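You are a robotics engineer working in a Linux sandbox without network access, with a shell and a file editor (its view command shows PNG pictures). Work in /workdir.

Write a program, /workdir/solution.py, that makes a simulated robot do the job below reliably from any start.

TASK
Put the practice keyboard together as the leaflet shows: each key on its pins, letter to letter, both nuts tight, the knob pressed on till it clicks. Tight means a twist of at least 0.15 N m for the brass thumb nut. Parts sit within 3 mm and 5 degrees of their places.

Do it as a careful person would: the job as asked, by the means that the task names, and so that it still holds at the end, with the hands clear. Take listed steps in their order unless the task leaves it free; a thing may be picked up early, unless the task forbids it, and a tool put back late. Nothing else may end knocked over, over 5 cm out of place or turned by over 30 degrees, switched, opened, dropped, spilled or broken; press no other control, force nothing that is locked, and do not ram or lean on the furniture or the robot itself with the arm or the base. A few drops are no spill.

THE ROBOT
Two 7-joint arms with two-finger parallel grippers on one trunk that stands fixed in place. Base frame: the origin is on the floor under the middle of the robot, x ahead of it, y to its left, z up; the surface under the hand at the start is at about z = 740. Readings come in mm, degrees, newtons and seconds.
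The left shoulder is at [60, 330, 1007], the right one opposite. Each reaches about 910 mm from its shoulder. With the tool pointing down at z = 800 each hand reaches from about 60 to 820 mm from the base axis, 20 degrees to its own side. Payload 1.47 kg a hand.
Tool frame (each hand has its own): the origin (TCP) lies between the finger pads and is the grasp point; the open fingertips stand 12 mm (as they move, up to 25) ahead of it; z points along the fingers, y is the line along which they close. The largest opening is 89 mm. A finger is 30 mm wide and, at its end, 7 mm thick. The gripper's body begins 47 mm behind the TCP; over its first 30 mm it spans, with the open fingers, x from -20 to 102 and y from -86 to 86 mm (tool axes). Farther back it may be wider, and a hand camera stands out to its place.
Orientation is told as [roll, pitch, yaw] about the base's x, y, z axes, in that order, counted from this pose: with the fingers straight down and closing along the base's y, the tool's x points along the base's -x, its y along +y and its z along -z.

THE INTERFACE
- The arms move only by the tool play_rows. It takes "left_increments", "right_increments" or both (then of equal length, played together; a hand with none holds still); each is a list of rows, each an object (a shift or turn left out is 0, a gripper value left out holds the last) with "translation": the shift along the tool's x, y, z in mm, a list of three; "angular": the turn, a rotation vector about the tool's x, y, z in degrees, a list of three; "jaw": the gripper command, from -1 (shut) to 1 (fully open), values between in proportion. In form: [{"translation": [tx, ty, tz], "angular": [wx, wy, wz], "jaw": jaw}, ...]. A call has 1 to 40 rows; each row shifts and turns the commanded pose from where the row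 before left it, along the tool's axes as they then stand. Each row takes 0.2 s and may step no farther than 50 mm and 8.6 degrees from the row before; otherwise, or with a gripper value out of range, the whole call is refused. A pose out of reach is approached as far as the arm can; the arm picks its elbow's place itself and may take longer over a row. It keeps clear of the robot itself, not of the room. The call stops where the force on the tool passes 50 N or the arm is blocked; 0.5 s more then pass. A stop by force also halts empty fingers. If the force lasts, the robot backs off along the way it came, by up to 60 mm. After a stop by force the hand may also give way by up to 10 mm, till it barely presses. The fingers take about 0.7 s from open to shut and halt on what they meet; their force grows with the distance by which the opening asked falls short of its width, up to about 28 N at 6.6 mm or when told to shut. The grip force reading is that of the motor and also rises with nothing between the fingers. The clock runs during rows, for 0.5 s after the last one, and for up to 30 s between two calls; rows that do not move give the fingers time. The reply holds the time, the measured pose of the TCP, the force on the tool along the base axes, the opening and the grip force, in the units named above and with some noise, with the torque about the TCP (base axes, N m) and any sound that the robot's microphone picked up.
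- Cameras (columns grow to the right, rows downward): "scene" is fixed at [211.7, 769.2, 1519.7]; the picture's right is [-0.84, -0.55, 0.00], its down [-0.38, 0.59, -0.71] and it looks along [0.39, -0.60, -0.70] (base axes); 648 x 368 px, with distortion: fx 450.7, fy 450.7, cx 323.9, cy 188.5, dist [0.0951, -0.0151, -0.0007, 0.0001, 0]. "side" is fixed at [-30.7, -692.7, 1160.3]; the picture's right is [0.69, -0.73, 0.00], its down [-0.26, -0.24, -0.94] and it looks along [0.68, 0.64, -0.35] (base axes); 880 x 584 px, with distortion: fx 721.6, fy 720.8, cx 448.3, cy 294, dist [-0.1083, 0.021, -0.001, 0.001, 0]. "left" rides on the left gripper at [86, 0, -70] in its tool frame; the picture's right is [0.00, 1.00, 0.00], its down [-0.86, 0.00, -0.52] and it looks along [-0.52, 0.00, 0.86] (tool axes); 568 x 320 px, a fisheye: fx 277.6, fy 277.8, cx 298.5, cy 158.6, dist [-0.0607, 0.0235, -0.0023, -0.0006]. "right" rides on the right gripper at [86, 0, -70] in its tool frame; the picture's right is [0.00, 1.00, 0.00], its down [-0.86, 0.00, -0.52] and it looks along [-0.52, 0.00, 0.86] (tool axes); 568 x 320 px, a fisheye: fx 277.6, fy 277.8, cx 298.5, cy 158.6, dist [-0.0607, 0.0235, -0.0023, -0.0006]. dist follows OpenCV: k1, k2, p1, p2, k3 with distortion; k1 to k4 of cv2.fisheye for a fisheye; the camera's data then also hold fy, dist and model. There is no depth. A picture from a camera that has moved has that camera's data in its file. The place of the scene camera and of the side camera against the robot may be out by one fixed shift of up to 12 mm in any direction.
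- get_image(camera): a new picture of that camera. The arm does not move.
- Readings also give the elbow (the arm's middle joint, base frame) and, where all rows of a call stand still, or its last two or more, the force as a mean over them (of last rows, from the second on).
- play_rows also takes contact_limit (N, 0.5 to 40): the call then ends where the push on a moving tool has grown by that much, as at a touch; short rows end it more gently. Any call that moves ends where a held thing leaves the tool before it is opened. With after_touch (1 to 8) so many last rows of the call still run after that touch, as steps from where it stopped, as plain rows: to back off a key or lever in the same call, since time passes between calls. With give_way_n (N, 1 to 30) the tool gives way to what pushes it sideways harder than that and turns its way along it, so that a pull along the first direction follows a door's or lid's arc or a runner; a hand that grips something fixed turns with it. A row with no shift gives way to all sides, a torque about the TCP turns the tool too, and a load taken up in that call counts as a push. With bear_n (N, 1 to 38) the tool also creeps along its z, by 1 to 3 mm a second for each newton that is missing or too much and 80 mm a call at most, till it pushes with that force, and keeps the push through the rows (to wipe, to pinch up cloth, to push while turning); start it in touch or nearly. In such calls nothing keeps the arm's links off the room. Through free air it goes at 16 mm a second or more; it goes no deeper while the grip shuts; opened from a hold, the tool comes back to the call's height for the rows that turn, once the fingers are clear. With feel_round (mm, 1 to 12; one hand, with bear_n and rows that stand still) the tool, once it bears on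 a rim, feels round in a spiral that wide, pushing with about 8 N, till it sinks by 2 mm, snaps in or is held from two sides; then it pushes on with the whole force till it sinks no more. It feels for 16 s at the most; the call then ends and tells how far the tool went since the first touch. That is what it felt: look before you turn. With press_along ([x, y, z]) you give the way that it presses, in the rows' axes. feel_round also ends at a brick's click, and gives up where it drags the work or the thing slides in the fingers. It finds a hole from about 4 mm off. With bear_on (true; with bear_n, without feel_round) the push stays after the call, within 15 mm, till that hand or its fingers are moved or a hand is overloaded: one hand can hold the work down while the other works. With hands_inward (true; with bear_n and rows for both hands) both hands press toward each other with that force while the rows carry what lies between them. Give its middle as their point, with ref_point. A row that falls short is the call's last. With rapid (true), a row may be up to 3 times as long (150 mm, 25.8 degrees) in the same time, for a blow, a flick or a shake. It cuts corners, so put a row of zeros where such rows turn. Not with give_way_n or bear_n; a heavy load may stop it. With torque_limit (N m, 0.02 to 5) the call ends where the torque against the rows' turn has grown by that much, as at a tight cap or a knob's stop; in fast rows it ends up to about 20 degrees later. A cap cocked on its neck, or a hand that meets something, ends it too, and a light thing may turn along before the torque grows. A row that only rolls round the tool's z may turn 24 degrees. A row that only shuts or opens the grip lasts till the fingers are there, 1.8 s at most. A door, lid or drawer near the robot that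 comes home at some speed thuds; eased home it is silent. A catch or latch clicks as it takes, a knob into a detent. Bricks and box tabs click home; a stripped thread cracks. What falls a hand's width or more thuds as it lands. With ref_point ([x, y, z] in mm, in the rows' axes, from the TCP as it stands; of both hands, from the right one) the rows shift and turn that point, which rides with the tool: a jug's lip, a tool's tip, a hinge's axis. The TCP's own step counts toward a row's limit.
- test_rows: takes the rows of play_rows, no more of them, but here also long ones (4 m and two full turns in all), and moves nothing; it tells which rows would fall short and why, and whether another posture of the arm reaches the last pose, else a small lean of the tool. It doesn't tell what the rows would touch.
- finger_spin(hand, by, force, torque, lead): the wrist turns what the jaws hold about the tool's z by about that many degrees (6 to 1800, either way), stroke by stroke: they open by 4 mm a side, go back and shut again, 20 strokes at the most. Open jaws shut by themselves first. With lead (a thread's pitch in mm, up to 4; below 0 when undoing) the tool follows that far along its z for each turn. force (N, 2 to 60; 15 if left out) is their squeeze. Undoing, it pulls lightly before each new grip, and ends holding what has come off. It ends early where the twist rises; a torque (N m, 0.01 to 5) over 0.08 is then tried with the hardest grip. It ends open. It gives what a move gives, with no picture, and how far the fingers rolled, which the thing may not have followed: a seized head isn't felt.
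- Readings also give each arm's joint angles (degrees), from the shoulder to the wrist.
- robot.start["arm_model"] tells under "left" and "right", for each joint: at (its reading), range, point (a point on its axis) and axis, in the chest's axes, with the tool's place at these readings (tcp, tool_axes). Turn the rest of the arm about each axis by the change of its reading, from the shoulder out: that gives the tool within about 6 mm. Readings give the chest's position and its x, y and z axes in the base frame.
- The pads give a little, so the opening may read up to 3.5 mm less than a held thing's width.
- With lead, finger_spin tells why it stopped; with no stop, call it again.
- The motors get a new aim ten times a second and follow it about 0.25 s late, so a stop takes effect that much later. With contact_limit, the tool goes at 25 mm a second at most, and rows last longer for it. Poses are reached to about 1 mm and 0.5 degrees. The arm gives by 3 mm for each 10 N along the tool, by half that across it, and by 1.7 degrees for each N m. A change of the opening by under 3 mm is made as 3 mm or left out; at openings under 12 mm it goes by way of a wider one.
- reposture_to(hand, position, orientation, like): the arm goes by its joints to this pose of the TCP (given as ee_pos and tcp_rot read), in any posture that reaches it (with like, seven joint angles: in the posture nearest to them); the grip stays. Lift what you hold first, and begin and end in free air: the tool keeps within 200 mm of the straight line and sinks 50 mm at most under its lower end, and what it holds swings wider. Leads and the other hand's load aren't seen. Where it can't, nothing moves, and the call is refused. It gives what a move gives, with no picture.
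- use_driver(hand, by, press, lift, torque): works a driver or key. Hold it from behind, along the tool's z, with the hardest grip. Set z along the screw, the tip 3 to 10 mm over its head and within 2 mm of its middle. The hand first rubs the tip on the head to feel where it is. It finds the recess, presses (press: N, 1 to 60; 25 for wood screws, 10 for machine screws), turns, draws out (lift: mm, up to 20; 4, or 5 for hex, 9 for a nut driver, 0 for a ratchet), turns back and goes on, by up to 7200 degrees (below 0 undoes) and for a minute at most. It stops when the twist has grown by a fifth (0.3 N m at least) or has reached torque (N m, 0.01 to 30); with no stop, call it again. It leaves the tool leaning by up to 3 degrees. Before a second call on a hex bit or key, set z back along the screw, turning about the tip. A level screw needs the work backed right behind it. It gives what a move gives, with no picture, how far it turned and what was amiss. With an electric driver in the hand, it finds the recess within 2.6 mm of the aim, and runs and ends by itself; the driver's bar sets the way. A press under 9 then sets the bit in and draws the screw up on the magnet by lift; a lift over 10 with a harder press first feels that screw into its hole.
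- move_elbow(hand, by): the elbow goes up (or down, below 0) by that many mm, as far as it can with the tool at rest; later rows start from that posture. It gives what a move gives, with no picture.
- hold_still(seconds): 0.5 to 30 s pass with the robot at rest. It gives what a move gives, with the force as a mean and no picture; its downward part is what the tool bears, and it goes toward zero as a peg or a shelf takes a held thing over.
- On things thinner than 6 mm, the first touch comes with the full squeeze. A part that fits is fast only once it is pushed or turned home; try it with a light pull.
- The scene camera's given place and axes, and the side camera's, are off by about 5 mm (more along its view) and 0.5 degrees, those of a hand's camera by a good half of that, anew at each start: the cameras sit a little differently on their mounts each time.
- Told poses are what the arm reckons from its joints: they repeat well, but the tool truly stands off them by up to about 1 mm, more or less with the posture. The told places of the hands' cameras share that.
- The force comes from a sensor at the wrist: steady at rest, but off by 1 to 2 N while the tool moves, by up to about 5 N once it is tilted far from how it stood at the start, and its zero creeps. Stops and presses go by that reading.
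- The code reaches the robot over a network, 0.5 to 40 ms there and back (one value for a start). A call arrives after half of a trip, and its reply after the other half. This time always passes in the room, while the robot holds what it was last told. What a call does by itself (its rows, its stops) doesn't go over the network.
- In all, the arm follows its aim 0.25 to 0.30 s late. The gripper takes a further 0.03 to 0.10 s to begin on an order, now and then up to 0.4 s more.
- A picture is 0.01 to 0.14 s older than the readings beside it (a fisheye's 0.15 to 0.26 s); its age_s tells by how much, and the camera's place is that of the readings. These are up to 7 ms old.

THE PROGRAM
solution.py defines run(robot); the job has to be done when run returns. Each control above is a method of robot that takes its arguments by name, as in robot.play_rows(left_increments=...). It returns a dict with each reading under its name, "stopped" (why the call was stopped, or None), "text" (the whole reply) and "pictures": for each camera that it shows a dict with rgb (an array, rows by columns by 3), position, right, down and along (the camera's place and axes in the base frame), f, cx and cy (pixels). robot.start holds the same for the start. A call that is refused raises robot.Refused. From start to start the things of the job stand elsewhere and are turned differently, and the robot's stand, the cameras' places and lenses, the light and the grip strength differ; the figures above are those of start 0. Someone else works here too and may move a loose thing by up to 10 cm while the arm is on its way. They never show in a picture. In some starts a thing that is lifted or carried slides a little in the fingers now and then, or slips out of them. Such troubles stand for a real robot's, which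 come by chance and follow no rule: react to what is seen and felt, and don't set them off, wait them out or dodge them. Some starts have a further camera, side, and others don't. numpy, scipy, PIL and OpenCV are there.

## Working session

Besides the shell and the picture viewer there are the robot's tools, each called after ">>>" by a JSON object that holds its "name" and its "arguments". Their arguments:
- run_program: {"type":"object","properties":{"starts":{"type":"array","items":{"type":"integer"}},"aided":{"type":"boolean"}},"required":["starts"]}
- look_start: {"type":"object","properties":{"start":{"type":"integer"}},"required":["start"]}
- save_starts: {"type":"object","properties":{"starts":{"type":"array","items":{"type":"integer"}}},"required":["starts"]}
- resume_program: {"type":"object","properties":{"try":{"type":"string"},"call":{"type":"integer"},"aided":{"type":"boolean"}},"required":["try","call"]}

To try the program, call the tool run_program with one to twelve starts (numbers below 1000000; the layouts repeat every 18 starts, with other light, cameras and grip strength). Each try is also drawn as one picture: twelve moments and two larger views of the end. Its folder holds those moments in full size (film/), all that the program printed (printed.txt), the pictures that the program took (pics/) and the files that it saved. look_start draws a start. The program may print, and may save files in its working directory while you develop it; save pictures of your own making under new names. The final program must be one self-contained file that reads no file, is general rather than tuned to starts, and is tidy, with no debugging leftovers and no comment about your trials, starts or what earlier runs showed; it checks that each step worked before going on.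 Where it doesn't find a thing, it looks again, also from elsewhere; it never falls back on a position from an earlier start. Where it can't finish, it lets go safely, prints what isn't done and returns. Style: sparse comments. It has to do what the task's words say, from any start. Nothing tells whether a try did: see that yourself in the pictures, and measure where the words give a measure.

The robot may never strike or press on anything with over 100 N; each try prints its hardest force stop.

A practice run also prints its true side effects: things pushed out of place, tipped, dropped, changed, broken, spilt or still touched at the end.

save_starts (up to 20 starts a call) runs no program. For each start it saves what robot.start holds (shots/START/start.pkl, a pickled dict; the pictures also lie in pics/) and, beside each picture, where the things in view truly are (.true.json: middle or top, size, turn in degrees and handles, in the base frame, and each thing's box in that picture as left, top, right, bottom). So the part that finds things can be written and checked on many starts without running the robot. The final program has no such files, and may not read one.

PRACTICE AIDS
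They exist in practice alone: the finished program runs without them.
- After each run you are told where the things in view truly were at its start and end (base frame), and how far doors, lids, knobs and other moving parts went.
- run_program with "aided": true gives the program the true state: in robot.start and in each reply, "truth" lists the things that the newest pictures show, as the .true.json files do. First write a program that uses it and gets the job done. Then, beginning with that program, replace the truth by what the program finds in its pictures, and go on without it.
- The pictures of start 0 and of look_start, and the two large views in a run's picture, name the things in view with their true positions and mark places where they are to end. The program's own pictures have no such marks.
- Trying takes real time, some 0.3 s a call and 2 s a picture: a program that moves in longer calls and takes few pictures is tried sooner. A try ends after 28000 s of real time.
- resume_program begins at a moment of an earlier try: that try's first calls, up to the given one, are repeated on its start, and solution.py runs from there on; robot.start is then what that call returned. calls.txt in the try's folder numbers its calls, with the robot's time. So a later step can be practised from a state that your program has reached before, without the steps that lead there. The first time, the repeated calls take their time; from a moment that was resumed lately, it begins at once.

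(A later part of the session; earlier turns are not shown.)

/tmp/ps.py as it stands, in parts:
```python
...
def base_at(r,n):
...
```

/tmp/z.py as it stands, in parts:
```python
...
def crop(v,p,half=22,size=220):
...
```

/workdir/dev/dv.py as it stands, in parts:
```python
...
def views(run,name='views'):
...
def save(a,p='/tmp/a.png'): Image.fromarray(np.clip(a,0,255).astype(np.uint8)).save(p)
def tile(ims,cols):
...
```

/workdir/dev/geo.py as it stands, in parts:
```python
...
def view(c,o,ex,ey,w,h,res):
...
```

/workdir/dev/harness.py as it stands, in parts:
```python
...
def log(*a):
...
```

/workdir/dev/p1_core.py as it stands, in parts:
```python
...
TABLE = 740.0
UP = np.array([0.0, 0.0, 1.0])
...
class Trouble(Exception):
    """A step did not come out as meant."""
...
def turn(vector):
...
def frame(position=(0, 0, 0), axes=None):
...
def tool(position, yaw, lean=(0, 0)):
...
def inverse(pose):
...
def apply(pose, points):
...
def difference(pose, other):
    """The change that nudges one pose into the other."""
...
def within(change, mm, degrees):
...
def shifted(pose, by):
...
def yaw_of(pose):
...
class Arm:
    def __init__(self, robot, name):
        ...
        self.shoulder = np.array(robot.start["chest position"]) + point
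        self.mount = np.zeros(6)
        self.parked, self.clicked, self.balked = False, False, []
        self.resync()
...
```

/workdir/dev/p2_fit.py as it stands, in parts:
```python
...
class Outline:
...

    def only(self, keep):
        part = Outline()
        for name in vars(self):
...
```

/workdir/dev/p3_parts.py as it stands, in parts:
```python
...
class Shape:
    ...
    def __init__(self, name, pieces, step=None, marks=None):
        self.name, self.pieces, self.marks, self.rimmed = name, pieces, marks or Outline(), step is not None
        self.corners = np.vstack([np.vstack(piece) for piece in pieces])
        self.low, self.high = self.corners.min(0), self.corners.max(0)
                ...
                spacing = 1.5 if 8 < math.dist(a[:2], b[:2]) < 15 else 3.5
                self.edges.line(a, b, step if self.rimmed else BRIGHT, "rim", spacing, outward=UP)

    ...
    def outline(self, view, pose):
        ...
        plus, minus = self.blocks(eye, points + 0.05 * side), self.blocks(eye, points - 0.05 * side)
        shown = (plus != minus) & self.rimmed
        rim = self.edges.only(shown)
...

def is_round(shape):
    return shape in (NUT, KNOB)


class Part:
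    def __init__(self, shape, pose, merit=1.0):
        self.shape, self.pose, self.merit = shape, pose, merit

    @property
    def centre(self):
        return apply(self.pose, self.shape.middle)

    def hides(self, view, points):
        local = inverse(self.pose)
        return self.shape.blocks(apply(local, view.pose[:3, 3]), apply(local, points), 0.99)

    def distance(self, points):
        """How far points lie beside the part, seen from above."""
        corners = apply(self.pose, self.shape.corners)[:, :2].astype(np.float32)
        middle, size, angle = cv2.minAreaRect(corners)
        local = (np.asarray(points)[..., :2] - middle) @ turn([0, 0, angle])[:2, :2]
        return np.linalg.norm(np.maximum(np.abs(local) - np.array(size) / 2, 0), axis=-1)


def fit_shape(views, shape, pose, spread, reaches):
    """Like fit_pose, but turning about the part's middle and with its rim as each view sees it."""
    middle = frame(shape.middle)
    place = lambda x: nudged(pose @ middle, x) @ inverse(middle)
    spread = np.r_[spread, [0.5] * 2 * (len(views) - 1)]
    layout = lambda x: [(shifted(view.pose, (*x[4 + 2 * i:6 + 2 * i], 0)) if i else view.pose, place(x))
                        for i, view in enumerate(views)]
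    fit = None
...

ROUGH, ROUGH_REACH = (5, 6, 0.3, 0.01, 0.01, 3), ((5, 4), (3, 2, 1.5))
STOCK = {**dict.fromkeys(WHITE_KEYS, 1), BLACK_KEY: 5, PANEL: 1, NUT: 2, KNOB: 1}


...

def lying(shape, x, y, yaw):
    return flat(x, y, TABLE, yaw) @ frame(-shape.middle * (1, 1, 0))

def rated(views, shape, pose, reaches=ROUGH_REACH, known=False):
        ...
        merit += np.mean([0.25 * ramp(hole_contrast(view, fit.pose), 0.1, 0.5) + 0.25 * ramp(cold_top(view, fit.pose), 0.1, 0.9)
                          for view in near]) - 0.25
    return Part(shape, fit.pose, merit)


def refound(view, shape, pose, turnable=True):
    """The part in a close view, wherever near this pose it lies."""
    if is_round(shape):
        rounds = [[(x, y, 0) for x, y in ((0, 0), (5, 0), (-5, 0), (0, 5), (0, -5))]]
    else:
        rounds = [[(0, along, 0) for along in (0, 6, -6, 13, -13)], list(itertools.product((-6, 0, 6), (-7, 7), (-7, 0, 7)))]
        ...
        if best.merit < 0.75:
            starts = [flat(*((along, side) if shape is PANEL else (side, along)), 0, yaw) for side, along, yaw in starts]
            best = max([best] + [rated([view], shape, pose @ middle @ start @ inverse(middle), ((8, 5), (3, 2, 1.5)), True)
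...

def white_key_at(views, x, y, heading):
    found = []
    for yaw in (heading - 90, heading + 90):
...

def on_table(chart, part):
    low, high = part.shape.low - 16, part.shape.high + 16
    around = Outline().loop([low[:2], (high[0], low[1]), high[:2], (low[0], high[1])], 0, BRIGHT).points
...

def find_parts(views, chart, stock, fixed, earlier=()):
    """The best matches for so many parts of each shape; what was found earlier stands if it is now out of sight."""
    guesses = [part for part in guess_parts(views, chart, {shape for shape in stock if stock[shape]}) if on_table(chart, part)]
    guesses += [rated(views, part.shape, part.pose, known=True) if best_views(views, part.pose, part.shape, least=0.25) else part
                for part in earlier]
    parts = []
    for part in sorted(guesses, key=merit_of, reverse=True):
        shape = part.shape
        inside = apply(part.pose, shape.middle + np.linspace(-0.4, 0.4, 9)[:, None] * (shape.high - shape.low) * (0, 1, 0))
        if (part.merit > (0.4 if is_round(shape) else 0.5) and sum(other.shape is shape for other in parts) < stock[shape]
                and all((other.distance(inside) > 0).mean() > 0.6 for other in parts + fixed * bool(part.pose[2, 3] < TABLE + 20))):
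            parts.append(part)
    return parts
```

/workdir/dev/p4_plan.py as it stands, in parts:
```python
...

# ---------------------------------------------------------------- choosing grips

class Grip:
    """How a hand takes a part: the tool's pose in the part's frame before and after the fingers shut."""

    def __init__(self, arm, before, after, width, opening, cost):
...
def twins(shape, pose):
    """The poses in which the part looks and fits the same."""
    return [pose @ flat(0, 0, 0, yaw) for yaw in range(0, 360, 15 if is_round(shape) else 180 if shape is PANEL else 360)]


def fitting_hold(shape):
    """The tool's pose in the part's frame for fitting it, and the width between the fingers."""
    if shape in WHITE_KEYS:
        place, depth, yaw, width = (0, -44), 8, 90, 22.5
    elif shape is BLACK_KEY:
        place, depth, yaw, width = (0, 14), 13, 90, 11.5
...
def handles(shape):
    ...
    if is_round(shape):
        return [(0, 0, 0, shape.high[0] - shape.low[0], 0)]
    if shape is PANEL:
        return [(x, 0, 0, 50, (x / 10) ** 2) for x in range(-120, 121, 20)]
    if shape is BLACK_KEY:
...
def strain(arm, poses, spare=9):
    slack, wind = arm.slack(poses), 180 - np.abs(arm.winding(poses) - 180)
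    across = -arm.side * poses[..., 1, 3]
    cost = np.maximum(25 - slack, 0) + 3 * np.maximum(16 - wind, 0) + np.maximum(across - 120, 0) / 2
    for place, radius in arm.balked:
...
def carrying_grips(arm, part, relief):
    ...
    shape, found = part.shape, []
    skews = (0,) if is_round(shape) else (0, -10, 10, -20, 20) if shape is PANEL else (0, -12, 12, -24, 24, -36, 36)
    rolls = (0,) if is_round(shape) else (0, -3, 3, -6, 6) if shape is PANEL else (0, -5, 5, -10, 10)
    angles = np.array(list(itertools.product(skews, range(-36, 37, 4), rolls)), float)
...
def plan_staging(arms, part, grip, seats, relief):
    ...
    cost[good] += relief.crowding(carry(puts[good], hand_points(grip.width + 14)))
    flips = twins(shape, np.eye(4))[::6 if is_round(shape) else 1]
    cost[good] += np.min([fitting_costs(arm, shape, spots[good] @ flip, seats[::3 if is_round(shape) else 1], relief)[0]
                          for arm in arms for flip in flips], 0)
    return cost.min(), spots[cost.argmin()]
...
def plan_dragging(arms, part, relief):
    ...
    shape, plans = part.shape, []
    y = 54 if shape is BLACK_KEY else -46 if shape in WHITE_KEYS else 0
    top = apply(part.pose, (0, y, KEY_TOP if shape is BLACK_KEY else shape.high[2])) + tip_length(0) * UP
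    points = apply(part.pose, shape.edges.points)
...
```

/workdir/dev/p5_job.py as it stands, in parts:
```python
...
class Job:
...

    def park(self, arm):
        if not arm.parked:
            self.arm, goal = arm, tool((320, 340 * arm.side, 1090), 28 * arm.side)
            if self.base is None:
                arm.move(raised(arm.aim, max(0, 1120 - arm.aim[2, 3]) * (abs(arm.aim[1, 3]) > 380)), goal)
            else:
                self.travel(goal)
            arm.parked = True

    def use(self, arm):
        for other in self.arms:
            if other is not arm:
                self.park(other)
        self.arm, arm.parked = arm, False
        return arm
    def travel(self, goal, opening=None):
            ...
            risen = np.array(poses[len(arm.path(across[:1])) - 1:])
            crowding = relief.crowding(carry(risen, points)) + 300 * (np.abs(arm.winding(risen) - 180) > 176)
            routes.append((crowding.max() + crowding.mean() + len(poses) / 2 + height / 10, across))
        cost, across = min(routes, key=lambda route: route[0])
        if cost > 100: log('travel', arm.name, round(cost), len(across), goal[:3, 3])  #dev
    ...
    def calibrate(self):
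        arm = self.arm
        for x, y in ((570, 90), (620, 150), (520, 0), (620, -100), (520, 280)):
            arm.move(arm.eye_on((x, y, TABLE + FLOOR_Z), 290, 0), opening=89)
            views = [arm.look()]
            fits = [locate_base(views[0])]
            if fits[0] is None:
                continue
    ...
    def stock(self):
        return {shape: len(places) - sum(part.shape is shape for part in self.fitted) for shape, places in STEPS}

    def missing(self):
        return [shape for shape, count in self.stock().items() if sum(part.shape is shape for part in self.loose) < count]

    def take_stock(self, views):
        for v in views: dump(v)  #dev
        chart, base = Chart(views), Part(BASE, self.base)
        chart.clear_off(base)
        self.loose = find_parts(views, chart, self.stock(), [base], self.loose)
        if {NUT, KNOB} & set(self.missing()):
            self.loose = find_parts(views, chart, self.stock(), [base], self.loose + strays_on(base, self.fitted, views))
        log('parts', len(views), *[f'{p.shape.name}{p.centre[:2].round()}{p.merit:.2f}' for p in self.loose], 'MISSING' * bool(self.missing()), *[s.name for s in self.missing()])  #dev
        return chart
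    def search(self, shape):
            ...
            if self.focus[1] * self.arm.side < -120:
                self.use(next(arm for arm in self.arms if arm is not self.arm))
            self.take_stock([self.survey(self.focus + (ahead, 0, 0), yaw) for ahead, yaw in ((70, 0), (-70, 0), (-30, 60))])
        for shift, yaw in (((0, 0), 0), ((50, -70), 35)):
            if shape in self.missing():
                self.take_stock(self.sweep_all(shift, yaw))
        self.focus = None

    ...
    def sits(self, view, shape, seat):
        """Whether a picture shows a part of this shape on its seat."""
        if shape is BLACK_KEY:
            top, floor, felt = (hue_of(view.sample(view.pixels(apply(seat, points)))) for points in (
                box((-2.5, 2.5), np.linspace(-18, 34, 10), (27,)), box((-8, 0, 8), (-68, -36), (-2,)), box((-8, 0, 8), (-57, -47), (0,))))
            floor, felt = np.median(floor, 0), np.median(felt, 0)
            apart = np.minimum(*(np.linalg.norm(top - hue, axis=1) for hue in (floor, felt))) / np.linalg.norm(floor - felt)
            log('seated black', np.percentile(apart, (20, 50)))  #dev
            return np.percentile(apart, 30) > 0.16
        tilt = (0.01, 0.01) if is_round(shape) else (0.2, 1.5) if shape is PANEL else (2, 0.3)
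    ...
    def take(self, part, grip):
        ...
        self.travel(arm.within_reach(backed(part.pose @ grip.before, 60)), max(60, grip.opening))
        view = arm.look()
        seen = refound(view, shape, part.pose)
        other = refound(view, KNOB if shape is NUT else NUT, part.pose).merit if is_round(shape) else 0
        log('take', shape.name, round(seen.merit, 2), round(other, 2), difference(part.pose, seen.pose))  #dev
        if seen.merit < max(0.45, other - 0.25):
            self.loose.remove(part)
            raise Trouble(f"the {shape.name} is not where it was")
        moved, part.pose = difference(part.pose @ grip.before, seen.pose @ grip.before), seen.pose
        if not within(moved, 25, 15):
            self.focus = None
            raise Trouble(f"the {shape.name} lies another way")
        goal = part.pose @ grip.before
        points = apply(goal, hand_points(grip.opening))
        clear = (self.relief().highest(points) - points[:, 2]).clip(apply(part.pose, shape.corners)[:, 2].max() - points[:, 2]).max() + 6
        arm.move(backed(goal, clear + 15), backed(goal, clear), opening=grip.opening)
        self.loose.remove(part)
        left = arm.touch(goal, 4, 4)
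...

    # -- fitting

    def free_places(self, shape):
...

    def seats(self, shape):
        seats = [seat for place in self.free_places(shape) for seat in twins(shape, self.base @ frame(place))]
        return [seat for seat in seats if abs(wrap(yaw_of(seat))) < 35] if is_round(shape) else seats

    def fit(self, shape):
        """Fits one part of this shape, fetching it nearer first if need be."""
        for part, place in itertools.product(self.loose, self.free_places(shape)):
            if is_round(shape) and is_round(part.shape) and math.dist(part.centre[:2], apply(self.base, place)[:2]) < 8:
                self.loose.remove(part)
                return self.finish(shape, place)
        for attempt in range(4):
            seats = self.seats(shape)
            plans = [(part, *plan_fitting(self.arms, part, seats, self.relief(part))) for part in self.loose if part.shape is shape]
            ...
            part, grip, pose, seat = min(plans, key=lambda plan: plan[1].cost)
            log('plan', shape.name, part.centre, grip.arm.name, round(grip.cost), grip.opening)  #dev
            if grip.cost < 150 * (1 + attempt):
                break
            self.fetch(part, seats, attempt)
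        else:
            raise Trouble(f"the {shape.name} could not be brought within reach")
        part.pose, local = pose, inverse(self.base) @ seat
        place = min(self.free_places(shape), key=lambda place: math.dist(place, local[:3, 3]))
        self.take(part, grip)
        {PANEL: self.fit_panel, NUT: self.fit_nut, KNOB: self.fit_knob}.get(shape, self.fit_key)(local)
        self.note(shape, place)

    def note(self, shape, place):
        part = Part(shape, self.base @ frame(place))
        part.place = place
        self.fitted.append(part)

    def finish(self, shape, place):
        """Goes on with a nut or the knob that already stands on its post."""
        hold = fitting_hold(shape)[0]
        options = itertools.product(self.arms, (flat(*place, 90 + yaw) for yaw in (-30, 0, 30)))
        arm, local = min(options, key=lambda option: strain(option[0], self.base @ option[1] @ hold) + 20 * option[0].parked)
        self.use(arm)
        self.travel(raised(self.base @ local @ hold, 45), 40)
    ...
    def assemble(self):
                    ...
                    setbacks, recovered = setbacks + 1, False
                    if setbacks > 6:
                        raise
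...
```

View /tmp/a.png

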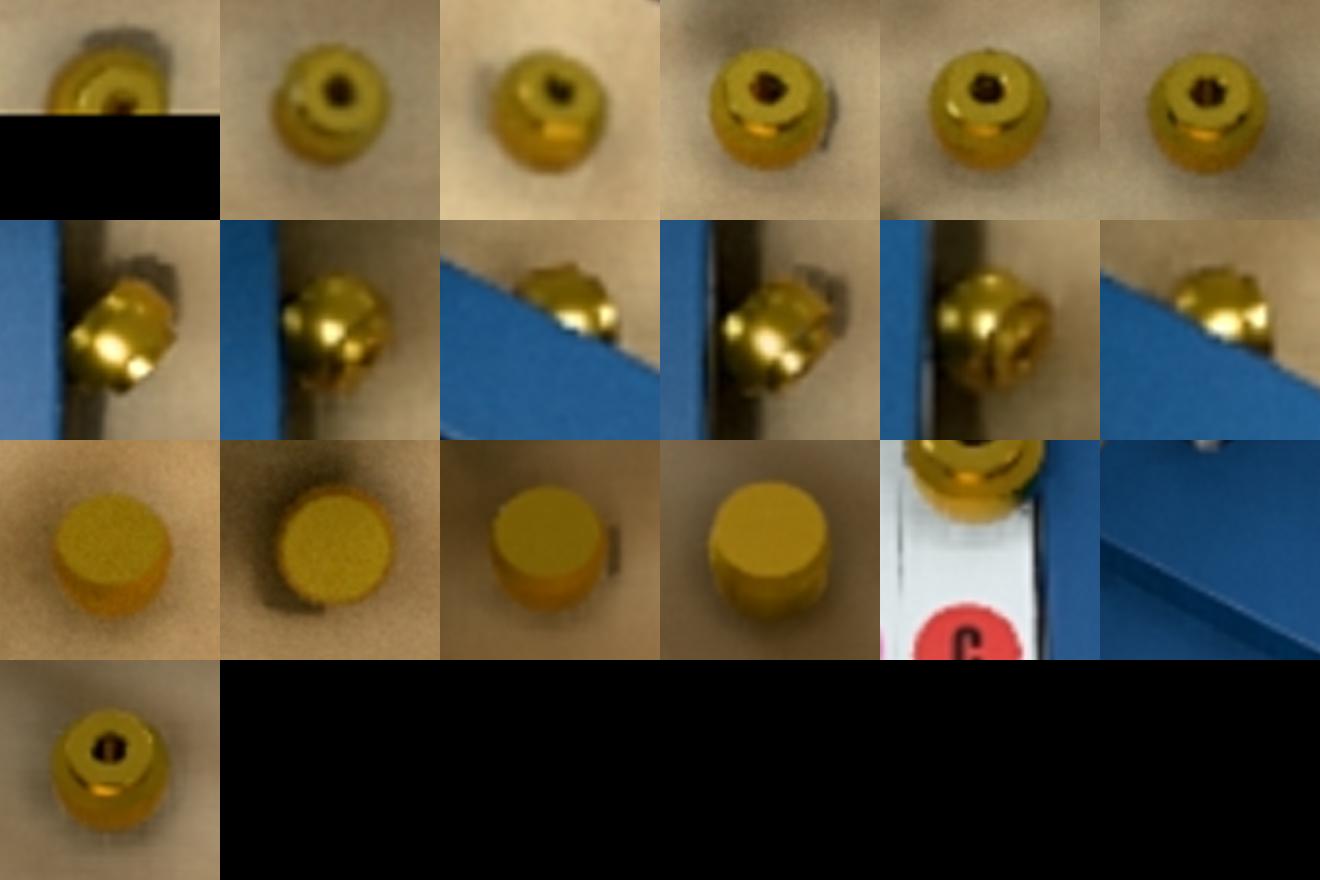

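```bash
cd /workdir/dev; mkdir -p bak; cp p[0-9]*.py bak/; python3 - <<'E'
def edit(f, *pairs):
    p = open(f).read()
    for a, b in pairs:
        assert p.count(a) == 1, (f, p.count(a), a)
        p = p.replace(a, b)
    open(f, 'w').write(p)

edit('p2_fit.py', ('''    def only(self, keep):
''', '''    def moved(self, pose):
        axes = pose[:3, :3].T
        return Outline().add(apply(pose, self.points), self.tangents @ axes, self.outward @ axes, self.step, self.tags)

    def only(self, keep):
'''))

edit('p3_parts.py',
('''        self.name, self.pieces, self.marks, self.rimmed = name, pieces, marks or Outline(), step is not None
''', '''        self.name, self.pieces, self.marks, self.step = name, pieces, marks or Outline(), step
        self.upright, self.angle, self.roll = self, 0, np.eye(4)
'''),
('step if self.rimmed else BRIGHT', 'BRIGHT if step is None else step'),
('shown = (plus != minus) & self.rimmed', 'shown = (plus != minus) & (self.step is not None)'),
('''def is_round(shape):
    return shape in (NUT, KNOB)
''', '''def is_round(shape):
    return shape.upright in (NUT, KNOB)


def spins(shape):
    return is_round(shape) and shape.angle != 90


def tumbled(shape, angle):
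    """A part as it comes to rest when rolled over by about this angle."""
    marks = shape.marks.only(np.isin(shape.marks.tags, ("dot", "stripe")))
    pieces = shape.pieces + [drum((8.7, 8.7), (0, 2.4))] * (shape is NUT)
    if shape in WHITE_KEYS:
        for x, y in ((0, WHITE_PIN_Y), (shape.pieces[1][0][:, 0].mean(), REAR_PIN_Y)):
            marks.ring((x, y, 0), 2.5, -BRIGHT, "hole", 8)
    if is_round(shape):
        marks.ring((0, 0, 0), 3.3, -BRIGHT, "hole", 12)
    axes = turn([angle, 0, 0] if shape is PANEL else [0, angle, 0])
    faces = ConvexHull(np.vstack([ring for piece in pieces for ring in piece]) @ axes.T).equations
    face = max(faces[faces[:, 2] < -0.98], key=lambda face: face @ np.r_[axes @ shape.middle, 1])
    axes = turn(np.degrees(np.cross(face[:3], -UP))) @ axes
    roll = frame((-axes[0] @ shape.middle, 0, -face[3]), axes)
    rolled = Shape(shape.name, [tuple(apply(roll, ring) for ring in piece) for piece in pieces],
                   -REDDER if shape.step is None else shape.step, marks.moved(roll))
    rolled.upright, rolled.angle, rolled.roll = shape, angle, roll
    return rolled


TUMBLED = {shape: [tumbled(shape, angle) for angle in ((180,) if shape is PANEL else (90, 180) if is_round(shape) else (90, -90, 180))]
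           for shape in (*WHITE_KEYS, BLACK_KEY, PANEL, NUT, KNOB)}
'''),
('''ROUGH, ROUGH_REACH = (5, 6, 0.3, 0.01, 0.01, 3), ((5, 4), (3, 2, 1.5))
STOCK = {**dict.fromkeys(WHITE_KEYS, 1), BLACK_KEY: 5, PANEL: 1, NUT: 2, KNOB: 1}
''', '''def hollow(view, pose, shape):
    """How much darker the middle of a nut's or knob's upper face is than the rest of it."""
    light = lambda radius: np.log(view.sample(view.pixels(apply(pose, circle((0, 0, shape.high[2]), radius)))) @ BRIGHT + 8)
    return np.percentile(light(6), 25) - light(1.5).mean()


ROUGH, ROUGH_REACH = (5, 6, 0.3, 0.01, 0.01, 3), ((5, 4), (3, 2, 1.5))
'''),
('''                          for view in near]) - 0.25
    return Part(shape, fit.pose, merit)
''', '''                          for view in near]) - 0.25
    if spins(shape):
        hole = ramp(max(hollow(view, fit.pose, shape) for view in near), 0.15, 0.4)
        merit -= 0.4 * (1 - hole if shape.angle else hole)
    return Part(shape, fit.pose, merit - 0.15 * bool(shape.angle))
'''),
('''    if is_round(shape):
        rounds = [[(x, y, 0) for x, y in ((0, 0), (5, 0), (-5, 0), (0, 5), (0, -5))]]
''', '''    if is_round(shape):
        rounds = [[(x, y, 0) for x, y in ((0, 0), (5, 0), (-5, 0), (0, 5), (0, -5))]]
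'''),
('''(along, side) if shape is PANEL else''', '''(along, side) if shape.upright is PANEL else'''),
('''def white_key_at(views, x, y, heading):
''', '''def tumbled_at(views, shape, x, y, yaw):
    """The best match here for a part that has fallen over."""
    found = []
    for way in TUMBLED[shape]:
        if is_round(way):
            x, y = rated(views, way, lying(way, x, y, yaw)).centre[:2]
            found += [rated(views, way, lying(way, x, y, yaw + more)) for more in range(0, 360, 360 if spins(way) else 15)]
        else:
            found.append(polished(views, rated(views, way, lying(way, x, y, yaw))))
    return max(found, key=merit_of)


def white_key_at(views, x, y, heading):
'''),
('''def on_table(chart, part):
''', '''def guess_tumbled(views, chart, shape):
    bar = ((GOLD, 18, 18, 14) if is_round(shape) else (BLUE, 296, 46, 8) if shape is PANEL
           else (DARK, 98, 18, 16) if shape is BLACK_KEY else (PALE, 150, 15, 15))
    guesses = [tumbled_at(views, shape, x, y, heading + 90 * (shape is not PANEL)) for _, x, y, heading in chart.bars(*bar, 0.25)[:5]]
    return [part for part in guesses if on_table(chart, part)]


def on_table(chart, part):
'''),
('''def find_parts(views, chart, stock, fixed, earlier=()):
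    """The best matches for so many parts of each shape; what was found earlier stands if it is now out of sight."""
    guesses = [part for part in guess_parts(views, chart, {shape for shape in stock if stock[shape]}) if on_table(chart, part)]
    guesses += [rated(views, part.shape, part.pose, known=True) if best_views(views, part.pose, part.shape, least=0.25) else part
                for part in earlier]
    parts = []
''', '''def find_parts(views, chart, stock, earlier):
    """Matches for upright parts in stock; what was found earlier stands if it is now out of sight."""
    guesses = [part for part in guess_parts(views, chart, {shape for shape in stock if stock[shape]}) if on_table(chart, part)]
    return guesses + [rated(views, part.shape, part.pose, known=True) if best_views(views, part.pose, part.shape, least=0.25) else part
                      for part in earlier]


def choose_parts(guesses, stock, base):
    """The best of the guesses, so many of each shape, and no two in one place."""
    parts = []
'''),
('''sum(other.shape is shape for other in parts) < stock[shape]
                and all((other.distance(inside) > 0).mean() > 0.6 for other in parts + fixed * bool(part.pose[2, 3] < TABLE + 20))):
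''', '''count_of(shape.upright, parts) < stock[shape.upright]
                and all((other.distance(inside) > 0).mean() > 0.6 for other in parts + [base] * bool(part.pose[2, 3] < TABLE + 20))):
'''),
('''def lying(shape, x, y, yaw):
''', '''def count_of(shape, parts):
    return sum(part.shape.upright is shape for part in parts)


def lying(shape, x, y, yaw):
'''),
)

edit('p4_plan.py',
('''range(0, 360, 15 if is_round(shape) else 180 if shape is PANEL else 360)]
''', '''range(0, 360, 15 if spins(shape) else 180 if shape.upright is PANEL else 360)]


def span(key, y):
    """The middle and the width of a key between fingers at this place along it."""
    xs = key.edges.points[np.abs(key.edges.points[:, 1] - y) < 15, 0]
    return (xs.min() + xs.max()) / 2, np.ptp(xs)


def turning_hold(shape):
    """Like fitting_hold for a tumbled part: a round one is to be tipped over, any other handed to the other hand."""
    if is_round(shape):
        width, lean = np.ptp(shape.corners[:, 1]), math.radians(TIP_FROM)
        inset = (shape.middle[2] - 2 - 4 * math.cos(lean)) / math.sin(lean)
        return tool(shape.middle, 0, (0, TIP_FROM)) @ frame((15 - inset, 0, 4 - tip_length(width))), width
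    if shape.upright is PANEL:
        return tool((-20, 0, 3 + tip_length(50)), 0), 50
    y = 62 if shape.upright is BLACK_KEY else 15
    x, width = span(shape, y)
    return tool((x, y, 2.5 + tip_length(width)), 90), width


def waiting_pose(side):
    return tool((460, 200 * side, 900), 180)


def offering_pose(shape, side):
    """How the hand of this side holds out a tumbled part, its top toward the other hand."""
    taker = tool((460, 0, 900), 180, (side * abs(shape.angle) / 2, 0))
    return taker @ inverse(shape.roll @ fitting_hold(shape.upright)[0])
'''),
('''    """The tool's pose in the part's frame for fitting it, and the width between the fingers."""
''', '''    """The tool's pose in the part's frame for fitting it, and the width between the fingers."""
    if shape.angle:
        return turning_hold(shape)
'''),
('''        return [(0, 0, 0, shape.high[0] - shape.low[0], 0)]
    if shape is PANEL:
''', '''        return [(0, 0, yaw, np.ptp(shape.corners[:, 1]), 0) for yaw in range(0, 360, 360 if spins(shape) else 180)]
    if shape.upright is PANEL:
'''),
('''    if shape is BLACK_KEY:
        places = [(0, y, 11.5) for y in (-14, 5, 25, 45, 64)]
    else:
        tail = shape.pieces[1][0][:, 0]
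        places = [(0, y, 22.5) for y in (-64, -46)] + [(tail.mean(), y, np.ptp(tail)) for y in (-4, 20, 44, 64)]
    return [(x, y, yaw, width, abs(y - shape.middle[1]) / 6) for x, y, width in places for yaw in (90, -90)]
''', '''    places = [(y, *span(shape, y)) for y in ((-14, 5, 25, 42, 64) if shape.upright is BLACK_KEY else (-64, -46, -4, 20, 44, 64))]
    return [(x, y, yaw, width, abs(y - shape.middle[1]) / 6) for y, x, width in places for yaw in (90, -90)]
'''),
('''    across = -arm.side * poses[..., 1, 3]
''', '''    across, spare = -arm.side * poses[..., 1, 3], np.where(poses[..., 2, 2] > -0.7, 80, spare)
'''),
('''if is_round(shape) else (0, -10, 10, -20, 20) if shape is PANEL else''', '''if is_round(shape) else (0, -10, 10, -20, 20) if shape.upright is PANEL else'''),
('''(0, -3, 3, -6, 6) if shape is PANEL else''', '''(0, -3, 3, -6, 6) if shape.upright is PANEL else'''),
('''    flips = twins(shape, np.eye(4))[::6 if is_round(shape) else 1]
    cost[good] += np.min([fitting_costs(arm, shape, spots[good] @ flip, seats[::3 if is_round(shape) else 1], relief)[0]
''', '''    flips = twins(shape, np.eye(4))[::6 if is_round(shape) else 1]
    cost[good] += np.min([fitting_costs(arm, shape, spots[good] @ flip, seats[::len(seats) // 4 + 1], relief)[0]
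'''),
('''    y = 54 if shape is BLACK_KEY else -46 if shape in WHITE_KEYS else 0
''', '''    y = 54 if shape is BLACK_KEY else -46 if shape.upright in WHITE_KEYS else 0
'''),
('''# ---------------------------------------------------------------- choosing grips
''', '''# ---------------------------------------------------------------- choosing grips

TIP_FROM, TIP_TO = 50, -25

'''),
)

edit('p5_job.py',
('''            crowding = relief.crowding(carry(risen, points)) + 300 * (np.abs(arm.winding(risen) - 180) > 176)
            routes.append((crowding.max() + crowding.mean() + len(poses) / 2 + height / 10, across))
''', '''            swept = carry(risen, points)
            crowding = relief.crowding(np.concatenate([swept[:1], *np.linspace(swept[1:], swept[:-1], 4, endpoint=False)]))
            overwound = 300 * (np.abs(arm.winding(risen) - 180) > 176).any()
            routes.append((crowding.max() + crowding.sum() / 50 + overwound + len(poses) / 2 + height / 10, across))
'''),
('''    def park(self, arm):
        if not arm.parked:
            self.arm, goal = arm, tool((320, 340 * arm.side, 1090), 28 * arm.side)
            if self.base is None:
                arm.move(raised(arm.aim, max(0, 1120 - arm.aim[2, 3]) * (abs(arm.aim[1, 3]) > 380)), goal)
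            else:
                self.travel(goal)
            arm.parked = True

    def use(self, arm):
        for other in self.arms:
            if other is not arm:
                self.park(other)
''', '''    def other(self, arm):
        return self.arms[arm is self.arms[0]]

    def park(self, arm):
        if not arm.parked:
            self.arm = arm
            if self.base is None:
                arm.move(raised(arm.aim, max(0, 1120 - arm.aim[2, 3]) * (abs(arm.aim[1, 3]) > 380)), arm.home)
            else:
                self.travel(arm.home)
            arm.parked = True

    def use(self, arm):
        self.park(self.other(arm))
'''),
('''        return {shape: len(places) - sum(part.shape is shape for part in self.fitted) for shape, places in STEPS}
''', '''        return {shape: len(places) - count_of(shape, self.fitted) for shape, places in STEPS}
'''),
('''if sum(part.shape is shape for part in self.loose) < count]''', '''if count_of(shape, self.loose) < count]'''),
('''    def take_stock(self, views):
''', '''    def take_stock(self, views, fallen=False):
        """Brings the list of loose parts up to date; fallen ones may have tumbled or landed on the keyboard."""
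'''),
('''        self.loose = find_parts(views, chart, self.stock(), [base], self.loose)
        if {NUT, KNOB} & set(self.missing()):
            self.loose = find_parts(views, chart, self.stock(), [base], self.loose + strays_on(base, self.fitted, views))
        log('parts', len(views), *[f'{p.shape.name}{p.centre[:2].round()}{p.merit:.2f}' for p in self.loose],''',
'''        self.loose = choose_parts(find_parts(views, chart, self.stock(), self.loose), self.stock(), base)
        if fallen and self.missing():
            for part in self.loose:
                chart.clear_off(part)
            guesses = [part for shape in self.missing() for part in guess_tumbled(views, chart, shape)]
            if {NUT, KNOB} & set(self.missing()):
                guesses += strays_on(base, self.fitted, views)
            log('guesses', *[f'{p.shape.name}/{p.shape.angle}{p.centre[:2].round()}{p.merit:.2f}' for p in guesses])  #dev
            self.loose = choose_parts(self.loose + guesses, self.stock(), base)
        log('parts', len(views), *[f'{p.shape.name}{p.shape.angle or ""}{p.centre[:2].round()}{p.merit:.2f}' for p in self.loose],'''),
('''                self.use(next(arm for arm in self.arms if arm is not self.arm))
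            self.take_stock([self.survey(self.focus + (ahead, 0, 0), yaw) for ahead, yaw in ((70, 0), (-70, 0), (-30, 60))])
''', '''                self.use(self.other(self.arm))
            self.take_stock([self.survey(self.focus + (ahead, 0, 0), yaw) for ahead, yaw in ((70, 0), (-70, 0), (-30, 60))], True)
'''),
('''                self.take_stock(self.sweep_all(shift, yaw))
''', '''                self.take_stock(self.sweep_all(shift, yaw), True)
'''),
('''        view = arm.look()
        seen = refound(view, shape, part.pose)
        other = refound(view, KNOB if shape is NUT else NUT, part.pose).merit if is_round(shape) else 0
        log('take', shape.name, round(seen.merit, 2), round(other, 2), difference(part.pose, seen.pose))  #dev
        if seen.merit < max(0.45, other - 0.25):
            self.loose.remove(part)
            raise Trouble(f"the {shape.name} is not where it was")
        moved, part.pose = difference(part.pose @ grip.before, seen.pose @ grip.before), seen.pose
        if not within(moved, 25, 15):
''', '''        view = arm.look()
        seen = recognised(view, part)
        other = refound(view, KNOB if shape is NUT else NUT, part.pose).merit if seen.shape in (NUT, KNOB) else 0
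        log('take', shape.name, shape.angle, seen.shape.angle, round(seen.merit, 2), round(other, 2), difference(part.pose, seen.pose))  #dev
        if seen.merit < max(0.45, other - 0.25):
            self.loose.remove(part)
            raise Trouble(f"the {shape.name} is not where it was")
        moved = difference(part.pose @ grip.before, seen.pose @ grip.before)
        part.shape, part.pose = seen.shape, seen.pose
        if seen.shape is not shape or not within(moved, 25, 15):
'''),
(''' - points[:, 2]).max() + 6
''', ''' - points[:, 2]).max()
        clear = 6 - clear / goal[2, 2]
'''),
('''    # -- fitting
''', '''    # -- righting what has tumbled

    def tip_over(self):
        """Lays a held nut or knob down a quarter turn nearer to upright."""
        part = self.held
        shape = part.shape.upright if part.shape.angle == 90 else TUMBLED[part.shape.upright][0]
        part.hold = frame(shape.middle + 2 * UP, turn([0, TIP_TO - TIP_FROM, 0])) @ shifted(part.hold, -part.shape.middle)
        part.shape = shape
        self.put_aside()

    def hand_over(self):
        """Passes a held key or panel to the other hand, which takes it from its top side and lays it down."""
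        giver, taker, part = self.arm, self.other(self.arm), self.held
        hold, width = fitting_hold(part.shape.upright)
        hold = backed(hold, -2)
        self.travel(waiting_pose(giver.side))
        giver.move(offering_pose(part.shape, giver.side) @ part.hold)
        goal = giver.aim @ inverse(part.hold) @ part.shape.roll @ hold
        taker.parked = False
        taker.move(waiting_pose(taker.side), backed(goal, 40), opening=width + 24)
        giver.rest()
        self.check_grip()
        left = taker.touch(goal, 4, 4)
        if left > 3 or abs(taker.grip(0) - width) > 2.5:
            log('missed', left, taker.opening)  #dev
            raise Trouble(f"the other hand missed the {part.shape.name}")
        log('handed', giver.name, giver.opening, taker.opening, taker.load, taker.error())  #dev
        self.arm, part.shape, part.hold, part.width = taker, part.shape.upright, hold, taker.opening
        self.dismiss(giver)
        taker.rest()
        self.check_grip()
        self.put_aside()

    def dismiss(self, arm):
        """Takes one hand away from where the two have met."""
        arm.rest()
        arm.resync()
        arm.grip(arm.opening + 20)
        arm.move(backed(arm.aim, 45), waiting_pose(arm.side), arm.home)
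        arm.lift_elbow()
        arm.parked = True

    # -- fitting
'''),
('''    def seats(self, shape):
''', '''    def seats(self, shape):
        """The poses that a part is to be brought to next."""
        if shape.angle:
            return [waiting_pose(side) @ inverse(fitting_hold(shape)[0]) for side in (1, -1)
                    if is_round(shape) or offering_pose(shape, side)[2, 2] > -0.3]
'''),
('''    def fit(self, shape):
        """Fits one part of this shape, fetching it nearer first if need be."""
        for part, place in itertools.product(self.loose, self.free_places(shape)):
            if is_round(shape) and is_round(part.shape) and math.dist(part.centre[:2], apply(self.base, place)[:2]) < 8:
                self.loose.remove(part)
                return self.finish(shape, place)
        for attempt in range(4):
''', '''    def pick(self, shape):
        """Takes a part of this shape for its next step, fetching it nearer first if need be; tells its seat."""
        for attempt in range(4):
'''),
('''            log('plan', shape.name, part.centre,''', '''            log('plan', shape.name, shape.angle, part.centre,'''),
('''            if grip.cost < 150 * (1 + attempt):
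                break
            self.fetch(part, seats, attempt)
        else:
            raise Trouble(f"the {shape.name} could not be brought within reach")
        part.pose, local = pose, inverse(self.base) @ seat
        place = min(self.free_places(shape), key=lambda place: math.dist(place, local[:3, 3]))
        self.take(part, grip)
''', '''            if grip.cost < 150 * (1 + attempt):
                part.pose = pose
                self.take(part, grip)
                return seat
            self.fetch(part, seats, attempt)
        raise Trouble(f"the {shape.name} could not be brought within reach")

    def fit(self, shape):
        """Fits one part of this shape."""
        for part, place in itertools.product(self.loose, self.free_places(shape)):
            if is_round(shape) and is_round(part.shape) and math.dist(part.centre[:2], apply(self.base, place)[:2]) < 8:
                self.loose.remove(part)
                return self.finish(shape, place)
        for _ in range(2):
            ways = [part.shape for part in self.loose if part.shape.upright is shape]
            if ways and shape not in ways:
                self.pick(ways[0])
                (self.tip_over if is_round(shape) else self.hand_over)()
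        seat = self.pick(shape)
        local = inverse(self.base) @ seat
        place = min(self.free_places(shape), key=lambda place: math.dist(place, local[:3, 3]))
'''),
('''        arm = self.arm
        arm.rest()
        arm.resync()
        if self.held and''', '''        arm = self.arm
        if not self.other(arm).parked:
            self.dismiss(self.other(arm))
        arm.rest()
        arm.resync()
        if self.held and'''),
('if setbacks > 6:', 'if setbacks > 8:'),
)
edit('p1_core.py', ('''        self.mount = np.zeros(6)
''', '''        self.mount, self.home = np.zeros(6), tool((320, 340 * self.side, 1090), 28 * self.side)
'''))
edit('p3_parts.py', ('''def white_key_at(views, x, y, heading):
''', '''def recognised(view, part):
    """The part as a close view shows it, whichever way up it lies."""
    seen, shape = refound(view, part.shape, part.pose), part.shape.upright
    if seen.merit < 0.75:
        x, y = (seen if seen.merit > 0.2 else part).centre[:2]
        yaw = yaw_of(part.pose)
        others = [tumbled_at([view], shape, x, y, yaw)]
        if part.shape is not shape:
            others += [refound(view, shape, lying(shape, x, y, yaw + more)) for more in (0, 180)]
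        other = max(others, key=merit_of)
        if other.merit > seen.merit + 0.1 * (other.shape is not seen.shape):
            return other
    return seen


def white_key_at(views, x, y, heading):
'''))
E
grep -n "STOCK\|find_parts" *.py | grep -v "^sol\|^bak"; cat t_find.py; cat /tmp/bk4.py | head -30; cat /tmp/ps.py
```

```text
p3_parts.py:468:def find_parts(views, chart, stock, earlier):
p5_job.py:132:        self.loose = choose_parts(find_parts(views, chart, self.stock(), self.loose), self.stock(), base)
t_find.py:27:        parts=find_parts(V,ch,STOCK,[base]); print(r,round(time.time()-t,1),*check(parts,n),sep=' | ')
from dv import *
import time,pickle
BASES=pickle.load(open('/workdir/dev/bases.pkl','rb'))
def nm(n): return n.replace(' piano key','').replace('note ','').replace('brass thumb ','').replace(' key','').lower()
def survey(r):
    V=views(r)
    if r[:3]=='006': return [V[i] for i in (4,5,6,7,12,13,14,15)]
    if r[:3] in('007','008'): return [V[i] for i in (4,5,6,7,8,13,14,15,16)]
    return views(r,'survey')[:12]
def check(parts,start,verbose=False):
    T=truth(start); out=[]; used=set()
    for t in T:
        c=[(np.linalg.norm(p.centre[:2]-t['centre'][:2]),i) for i,p in enumerate(parts) if nm(p.shape.name)==nm(t['name'])]
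        if not c or min(c)[0]>10: out.append(f"MISS {t['name']} {t['centre']}"); continue
        d,i=min(c); used.add(i); p=parts[i]
        e=wrap(yaw_of(p.pose)-t['yaw'])
        if p.shape is NUT: e=0
        if p.shape is PANEL: e=wrap(2*e)/2
        if verbose or d>3 or abs(e)>2 or p.merit<.68: out.append(f"{p.shape.name} d{d:.1f} a{e:.1f} m{p.merit:.2f}")
    for i,p in enumerate(parts):
        if i not in used: out.append(f"{'' if p.shape is KNOB else 'EXTRA '}{p.shape.name} {p.centre[:2].round()} m{p.merit:.2f}")
    return out
if __name__=='__main__':
    ims=[]
    for r in sys.argv[1:]:
        V=survey(r); t=time.time(); ch=Chart(V); n=int(r.split('start')[1]); base=Part(BASE,flat(*BASES[n%18],740,-90)); ch.clear_off(base)
        parts=find_parts(V,ch,STOCK,[base]); print(r,round(time.time()-t,1),*check(parts,n),sep=' | ')
        print('   round',[f"{rated(V,NUT,p.pose).merit:.2f}/{rated(V,KNOB,p.pose).merit:.2f}" for p in parts if is_round(p.shape)],flush=True)
        c=ch.classes; im=c[...,0,None]*[255,255,255]+c[...,1,None]*[255,0,255]+c[...,2,None]*[255,200,0]+c[...,3,None]*[0,0,255]+ch.bare[...,None]*[70,50,30]
        room=room_on(ch.bare,ch.cover,parts+[base]); im[np.abs(room)<3]=(0,255,0); im[np.abs(room-30)<1]=(0,120,0)
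        ims.append(im[::-1,::-1])
    save(tile(ims,2),"/tmp/charts.png")
import sys,time; sys.path.insert(0,'/workdir/dev')
from dv import *
T=pickle.load(open('/tmp/takes.pkl','rb'))
def mk(d):
    v=View.__new__(View); v.__dict__.update(d); v.masks={}; v.rgb=v.rgb.astype(np.float32); return v
B=[t for t in T if t[2]=='black key']; rng=np.random.default_rng(0); M=[]; t0=time.time()
for r,k,name,pose,d,tr,sp in B:
    v=mk(d); p=refound(v,BLACK_KEY,pose); df=difference(pose,p.pose)
    q=refound(v,BLACK_KEY,lying(BLACK_KEY,*p.centre[:2],yaw_of(p.pose)+180))
    M.append((p.merit,q.merit,p.merit-q.merit))
    if p.merit<.6 or M[-1][2]<.15: print(r,k,sp,np.round(M[-1],2),df[[0,1,5]],round(hole_contrast(v,p.pose),2),round(cold_top(v,p.pose),2),round(hole_contrast(v,q.pose),2),round(cold_top(v,q.pose),2))
print(len(M),np.percentile(M,(0,5,50,95,100),axis=0),time.time()-t0)
import sys,gzip,glob,re; sys.path.insert(0,'/workdir/dev')
from dv import *
def base_at(r,n):
    S=sorted((int(re.findall(r'state_(\d+)',f)[0]),f) for f in glob.glob(f'/workdir/runs/{r}/state_*.pkl'))
    return pickle.load(gzip.open([f for c,f in S if c>=n][0]))['base']
def draw(v,pts,s=2,col=(0,255,0),a=None):
    if a is None: a=cv2.resize(255*(v.rgb/255)**0.7,None,fx=s,fy=s,interpolation=cv2.INTER_CUBIC)
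    for q in v.pixels(pts): cv2.circle(a,tuple(((q+.5)*s-.5).round().astype(int).tolist()),1,col,-1)
    return a
if __name__=='__main__':
  ims=[]
  for r,k in (('014_start36',62),('014_start46',72),('014_start46',73),('014_start47',60)):
    v=views(r)[k]; seat=base_at(r,v.call)@frame((-2,64,DECK_Z))
    fit=fit_shape([v],PANEL,seat,(0.4,0.4,3,.2,1.5,.3),((6,4),(2,1.5))); o=PANEL.outline(v,fit.pose); P=apply(fit.pose,o.points)
    print(fit.x,fit.share(),fit.share('rim'),fit.share('stripe'),fit.share('hole'))
    a=draw(v,P[fit.good],2); a=draw(v,P[~fit.good],2,(255,0,0),a); ims.append(a[::-1,::-1][100:500,100:1000])
  save(tile(ims,2))
```

```bash
cd /workdir/dev; sed -i 's/parts=find_parts(V,ch,STOCK,\[base\])/STOCK={s:len(p) for s,p in STEPS}; parts=choose_parts(find_parts(V,ch,STOCK,[]),STOCK,base)/' t_find.py
cat > /tmp/tu.py <<'E'
import sys,time; sys.path.insert(0,'/tmp')
from ps import *
from z import crop
def d(p): return f'{p.shape.name}/{p.shape.angle} {p.centre[:2].round()} y{yaw_of(p.pose):.0f} m{p.merit:.2f}'
def overlay(v,p,half):
    size=280; c=p.centre; px=v.pixels(np.array([c],float))[0]; h=half*v.focal[0]/np.linalg.norm(v.pose[:3,3]-c)
    a=np.ascontiguousarray(crop(v,c,half,size))
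    for q in v.pixels(apply(p.pose,p.shape.outline(v,p.pose).points)):
        cv2.circle(a,tuple(np.round((px+h-q)*size/2/h).astype(int).tolist()),1,(0,255,0),-1)
    return a
if __name__=='__main__':
  for s in (WHITE_KEYS[6],WHITE_KEYS[1],BLACK_KEY,PANEL,NUT,KNOB):
    for w in TUMBLED[s]: print(s.name,w.angle,w.low.round(1),w.high.round(1),turn_of(w.roll[:3,:3]),fitting_hold(w)[0][:3,3],round(fitting_hold(w)[1],1),[round(offering_pose(w,k)[2,2],1) for k in(1,-1)])
  ims=[]
  for r,ks,shape in (('017_start63',(52,53,54),WHITE_KEYS[6]),('017_start68',(26,27,28),BLACK_KEY),('016_start41',(24,25,26),NUT),('014_start39',(74,75,76),NUT)):
    V=[views(r)[k] for k in ks]; t=time.time(); ch=Chart(V); base=Part(BASE,base_at(r,V[0].call)); ch.clear_off(base)
    STOCK={s:len(p) for s,p in STEPS}; parts=choose_parts(find_parts(V,ch,STOCK,[]),STOCK,base)
    print(r,[d(p) for p in parts if p.shape is shape])
    for p in parts:
        if p.merit>.55: ch.clear_off(p)
    G=guess_tumbled(V,ch,shape); print('  ',[d(p) for p in G],round(time.time()-t,1))
    if G:
        p=max(G,key=merit_of); print('  ',[d(polished(V,rated(V,w,lying(w,*p.centre[:2],yaw_of(p.pose))))) for w in TUMBLED[shape]])
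        ims+=[overlay(v,p,22 if is_round(shape) else 90) for v in V]
  save(tile(ims,6))
E
python3 /tmp/tu.py
```

```text
B 90 [ -8. -74.   0.] [ 8.  76.  22.5] [ 0. 90.  0.] [ 0.  15.  27.7] 16.0 [np.float64(-0.7), np.float64(0.7)]
B -90 [ -8.  -74.7  -0. ] [ 8.  76.7 27.1] [ -4.42 -89.92   4.42] [ 0.  15.  27.7] 16.0 [np.float64(0.7), np.float64(-0.7)]
B 180 [-11.2 -74.    0. ] [11.2 76.  16. ] [  0. 180.   0.] [-5.04 15.   27.65] 12.4 [np.float64(-0.0), np.float64(-0.0)]
D 90 [ -8.  -74.4  -0. ] [ 8.  76.2 24.7] [-2.07 89.98 -2.07] [ 0.  15.  27.7] 16.0 [np.float64(-0.7), np.float64(0.7)]
D -90 [ -8.  -74.4  -0. ] [ 8.  76.2 24.7] [ -2.07 -89.98   2.07] [ 0.  15.  27.7] 16.0 [np.float64(0.7), np.float64(-0.7)]
D 180 [-11.2 -74.    0. ] [11.2 76.  16. ] [  0. 180.   0.] [ 0.   15.   27.67] 13.1 [np.float64(-0.0), np.float64(-0.0)]
black key 90 [-13.5 -24.5   0. ] [13.5 75.6 11.5] [ 0. 90.  0.] [-5.5 62.  27.7] 16.0 [np.float64(-0.7), np.float64(0.7)]
black key -90 [-13.5 -24.5   0. ] [13.5 75.6 11.5] [ -0. -90.  -0.] [ 5.5 62.  27.7] 16.0 [np.float64(0.7), np.float64(-0.7)]
black key 180 [ -5.8 -24.5   0. ] [ 5.8 75.6 27. ] [  0. 180.   0.] [-0.   62.   27.63] 11.5 [np.float64(-0.0), np.float64(-0.0)]
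top panel 180 [-150.  -25.    0.] [150.  25.  12.] [-180.   -0.   -0.] [-20.     0.    25.67] 50 [np.float64(-0.0), np.float64(-0.0)]
nut 90 [-10.  -11.7  -0. ] [ 7.8 11.8 23.4] [-5.76 83.97 -5.76] [11.37  0.08 29.63] 23.5 [np.float64(0.2), np.float64(-0.0)]
nut 180 [-11.8 -11.8  -0. ] [11.8 11.9 16. ] [  0. 180.   0.] [ 9.4   0.   29.62] 23.7 [np.float64(-0.0), np.float64(-0.0)]
knob 90 [ -9.4 -11.7  -0. ] [ 9.3 11.7 23.3] [ 5.8  85.82  5.8 ] [12.46 -0.05 29.63] 23.4 [np.float64(-0.0), np.float64(0.1)]
knob 180 [-11.8 -11.8   0. ] [11.8 11.8 17.2] [  0. 180.   0.] [ 9.9   0.   29.63] 23.6 [np.float64(-0.0), np.float64(-0.0)]
017_start63 []
   ['B/180 [722. 447.] y-177 m0.66', 'B/180 [572. 698.] y90 m0.21', 'B/90 [609. 695.] y90 m0.25'] 27.9
   ['B/90 [726. 448.] y4 m0.33', 'B/-90 [723. 446.] y-173 m0.30', 'B/180 [722. 447.] y-177 m0.66']
017_start68 ['black key/0 [436. 542.] y123 m1.18']
   ['black key/-90 [168. 639.] y0 m0.31', 'black key/-90 [465. 436.] y158 m0.78'] 25.9
   ['black key/90 [465. 435.] y-22 m0.47', 'black key/-90 [465. 436.] y158 m0.78', 'black key/180 [457. 437.] y-22 m0.42']
016_start41 ['nut/0 [ 533. -362.] y1 m0.80']
   ['nut/180 [ 410. -224.] y89 m0.76'] 11.9
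   ['nut/90 [ 408. -223.] y93 m0.67', 'nut/180 [ 410. -224.] y87 m0.76']
014_start39 ['nut/0 [ 620. -207.] y0 m0.76', 'nut/0 [585. -73.] y0 m0.48']
   ['nut/90 [584. -74.] y50 m0.44'] 8.8
   ['nut/90 [584. -74.] y52 m0.45', 'nut/180 [585. -74.] y51 m-0.11']
```

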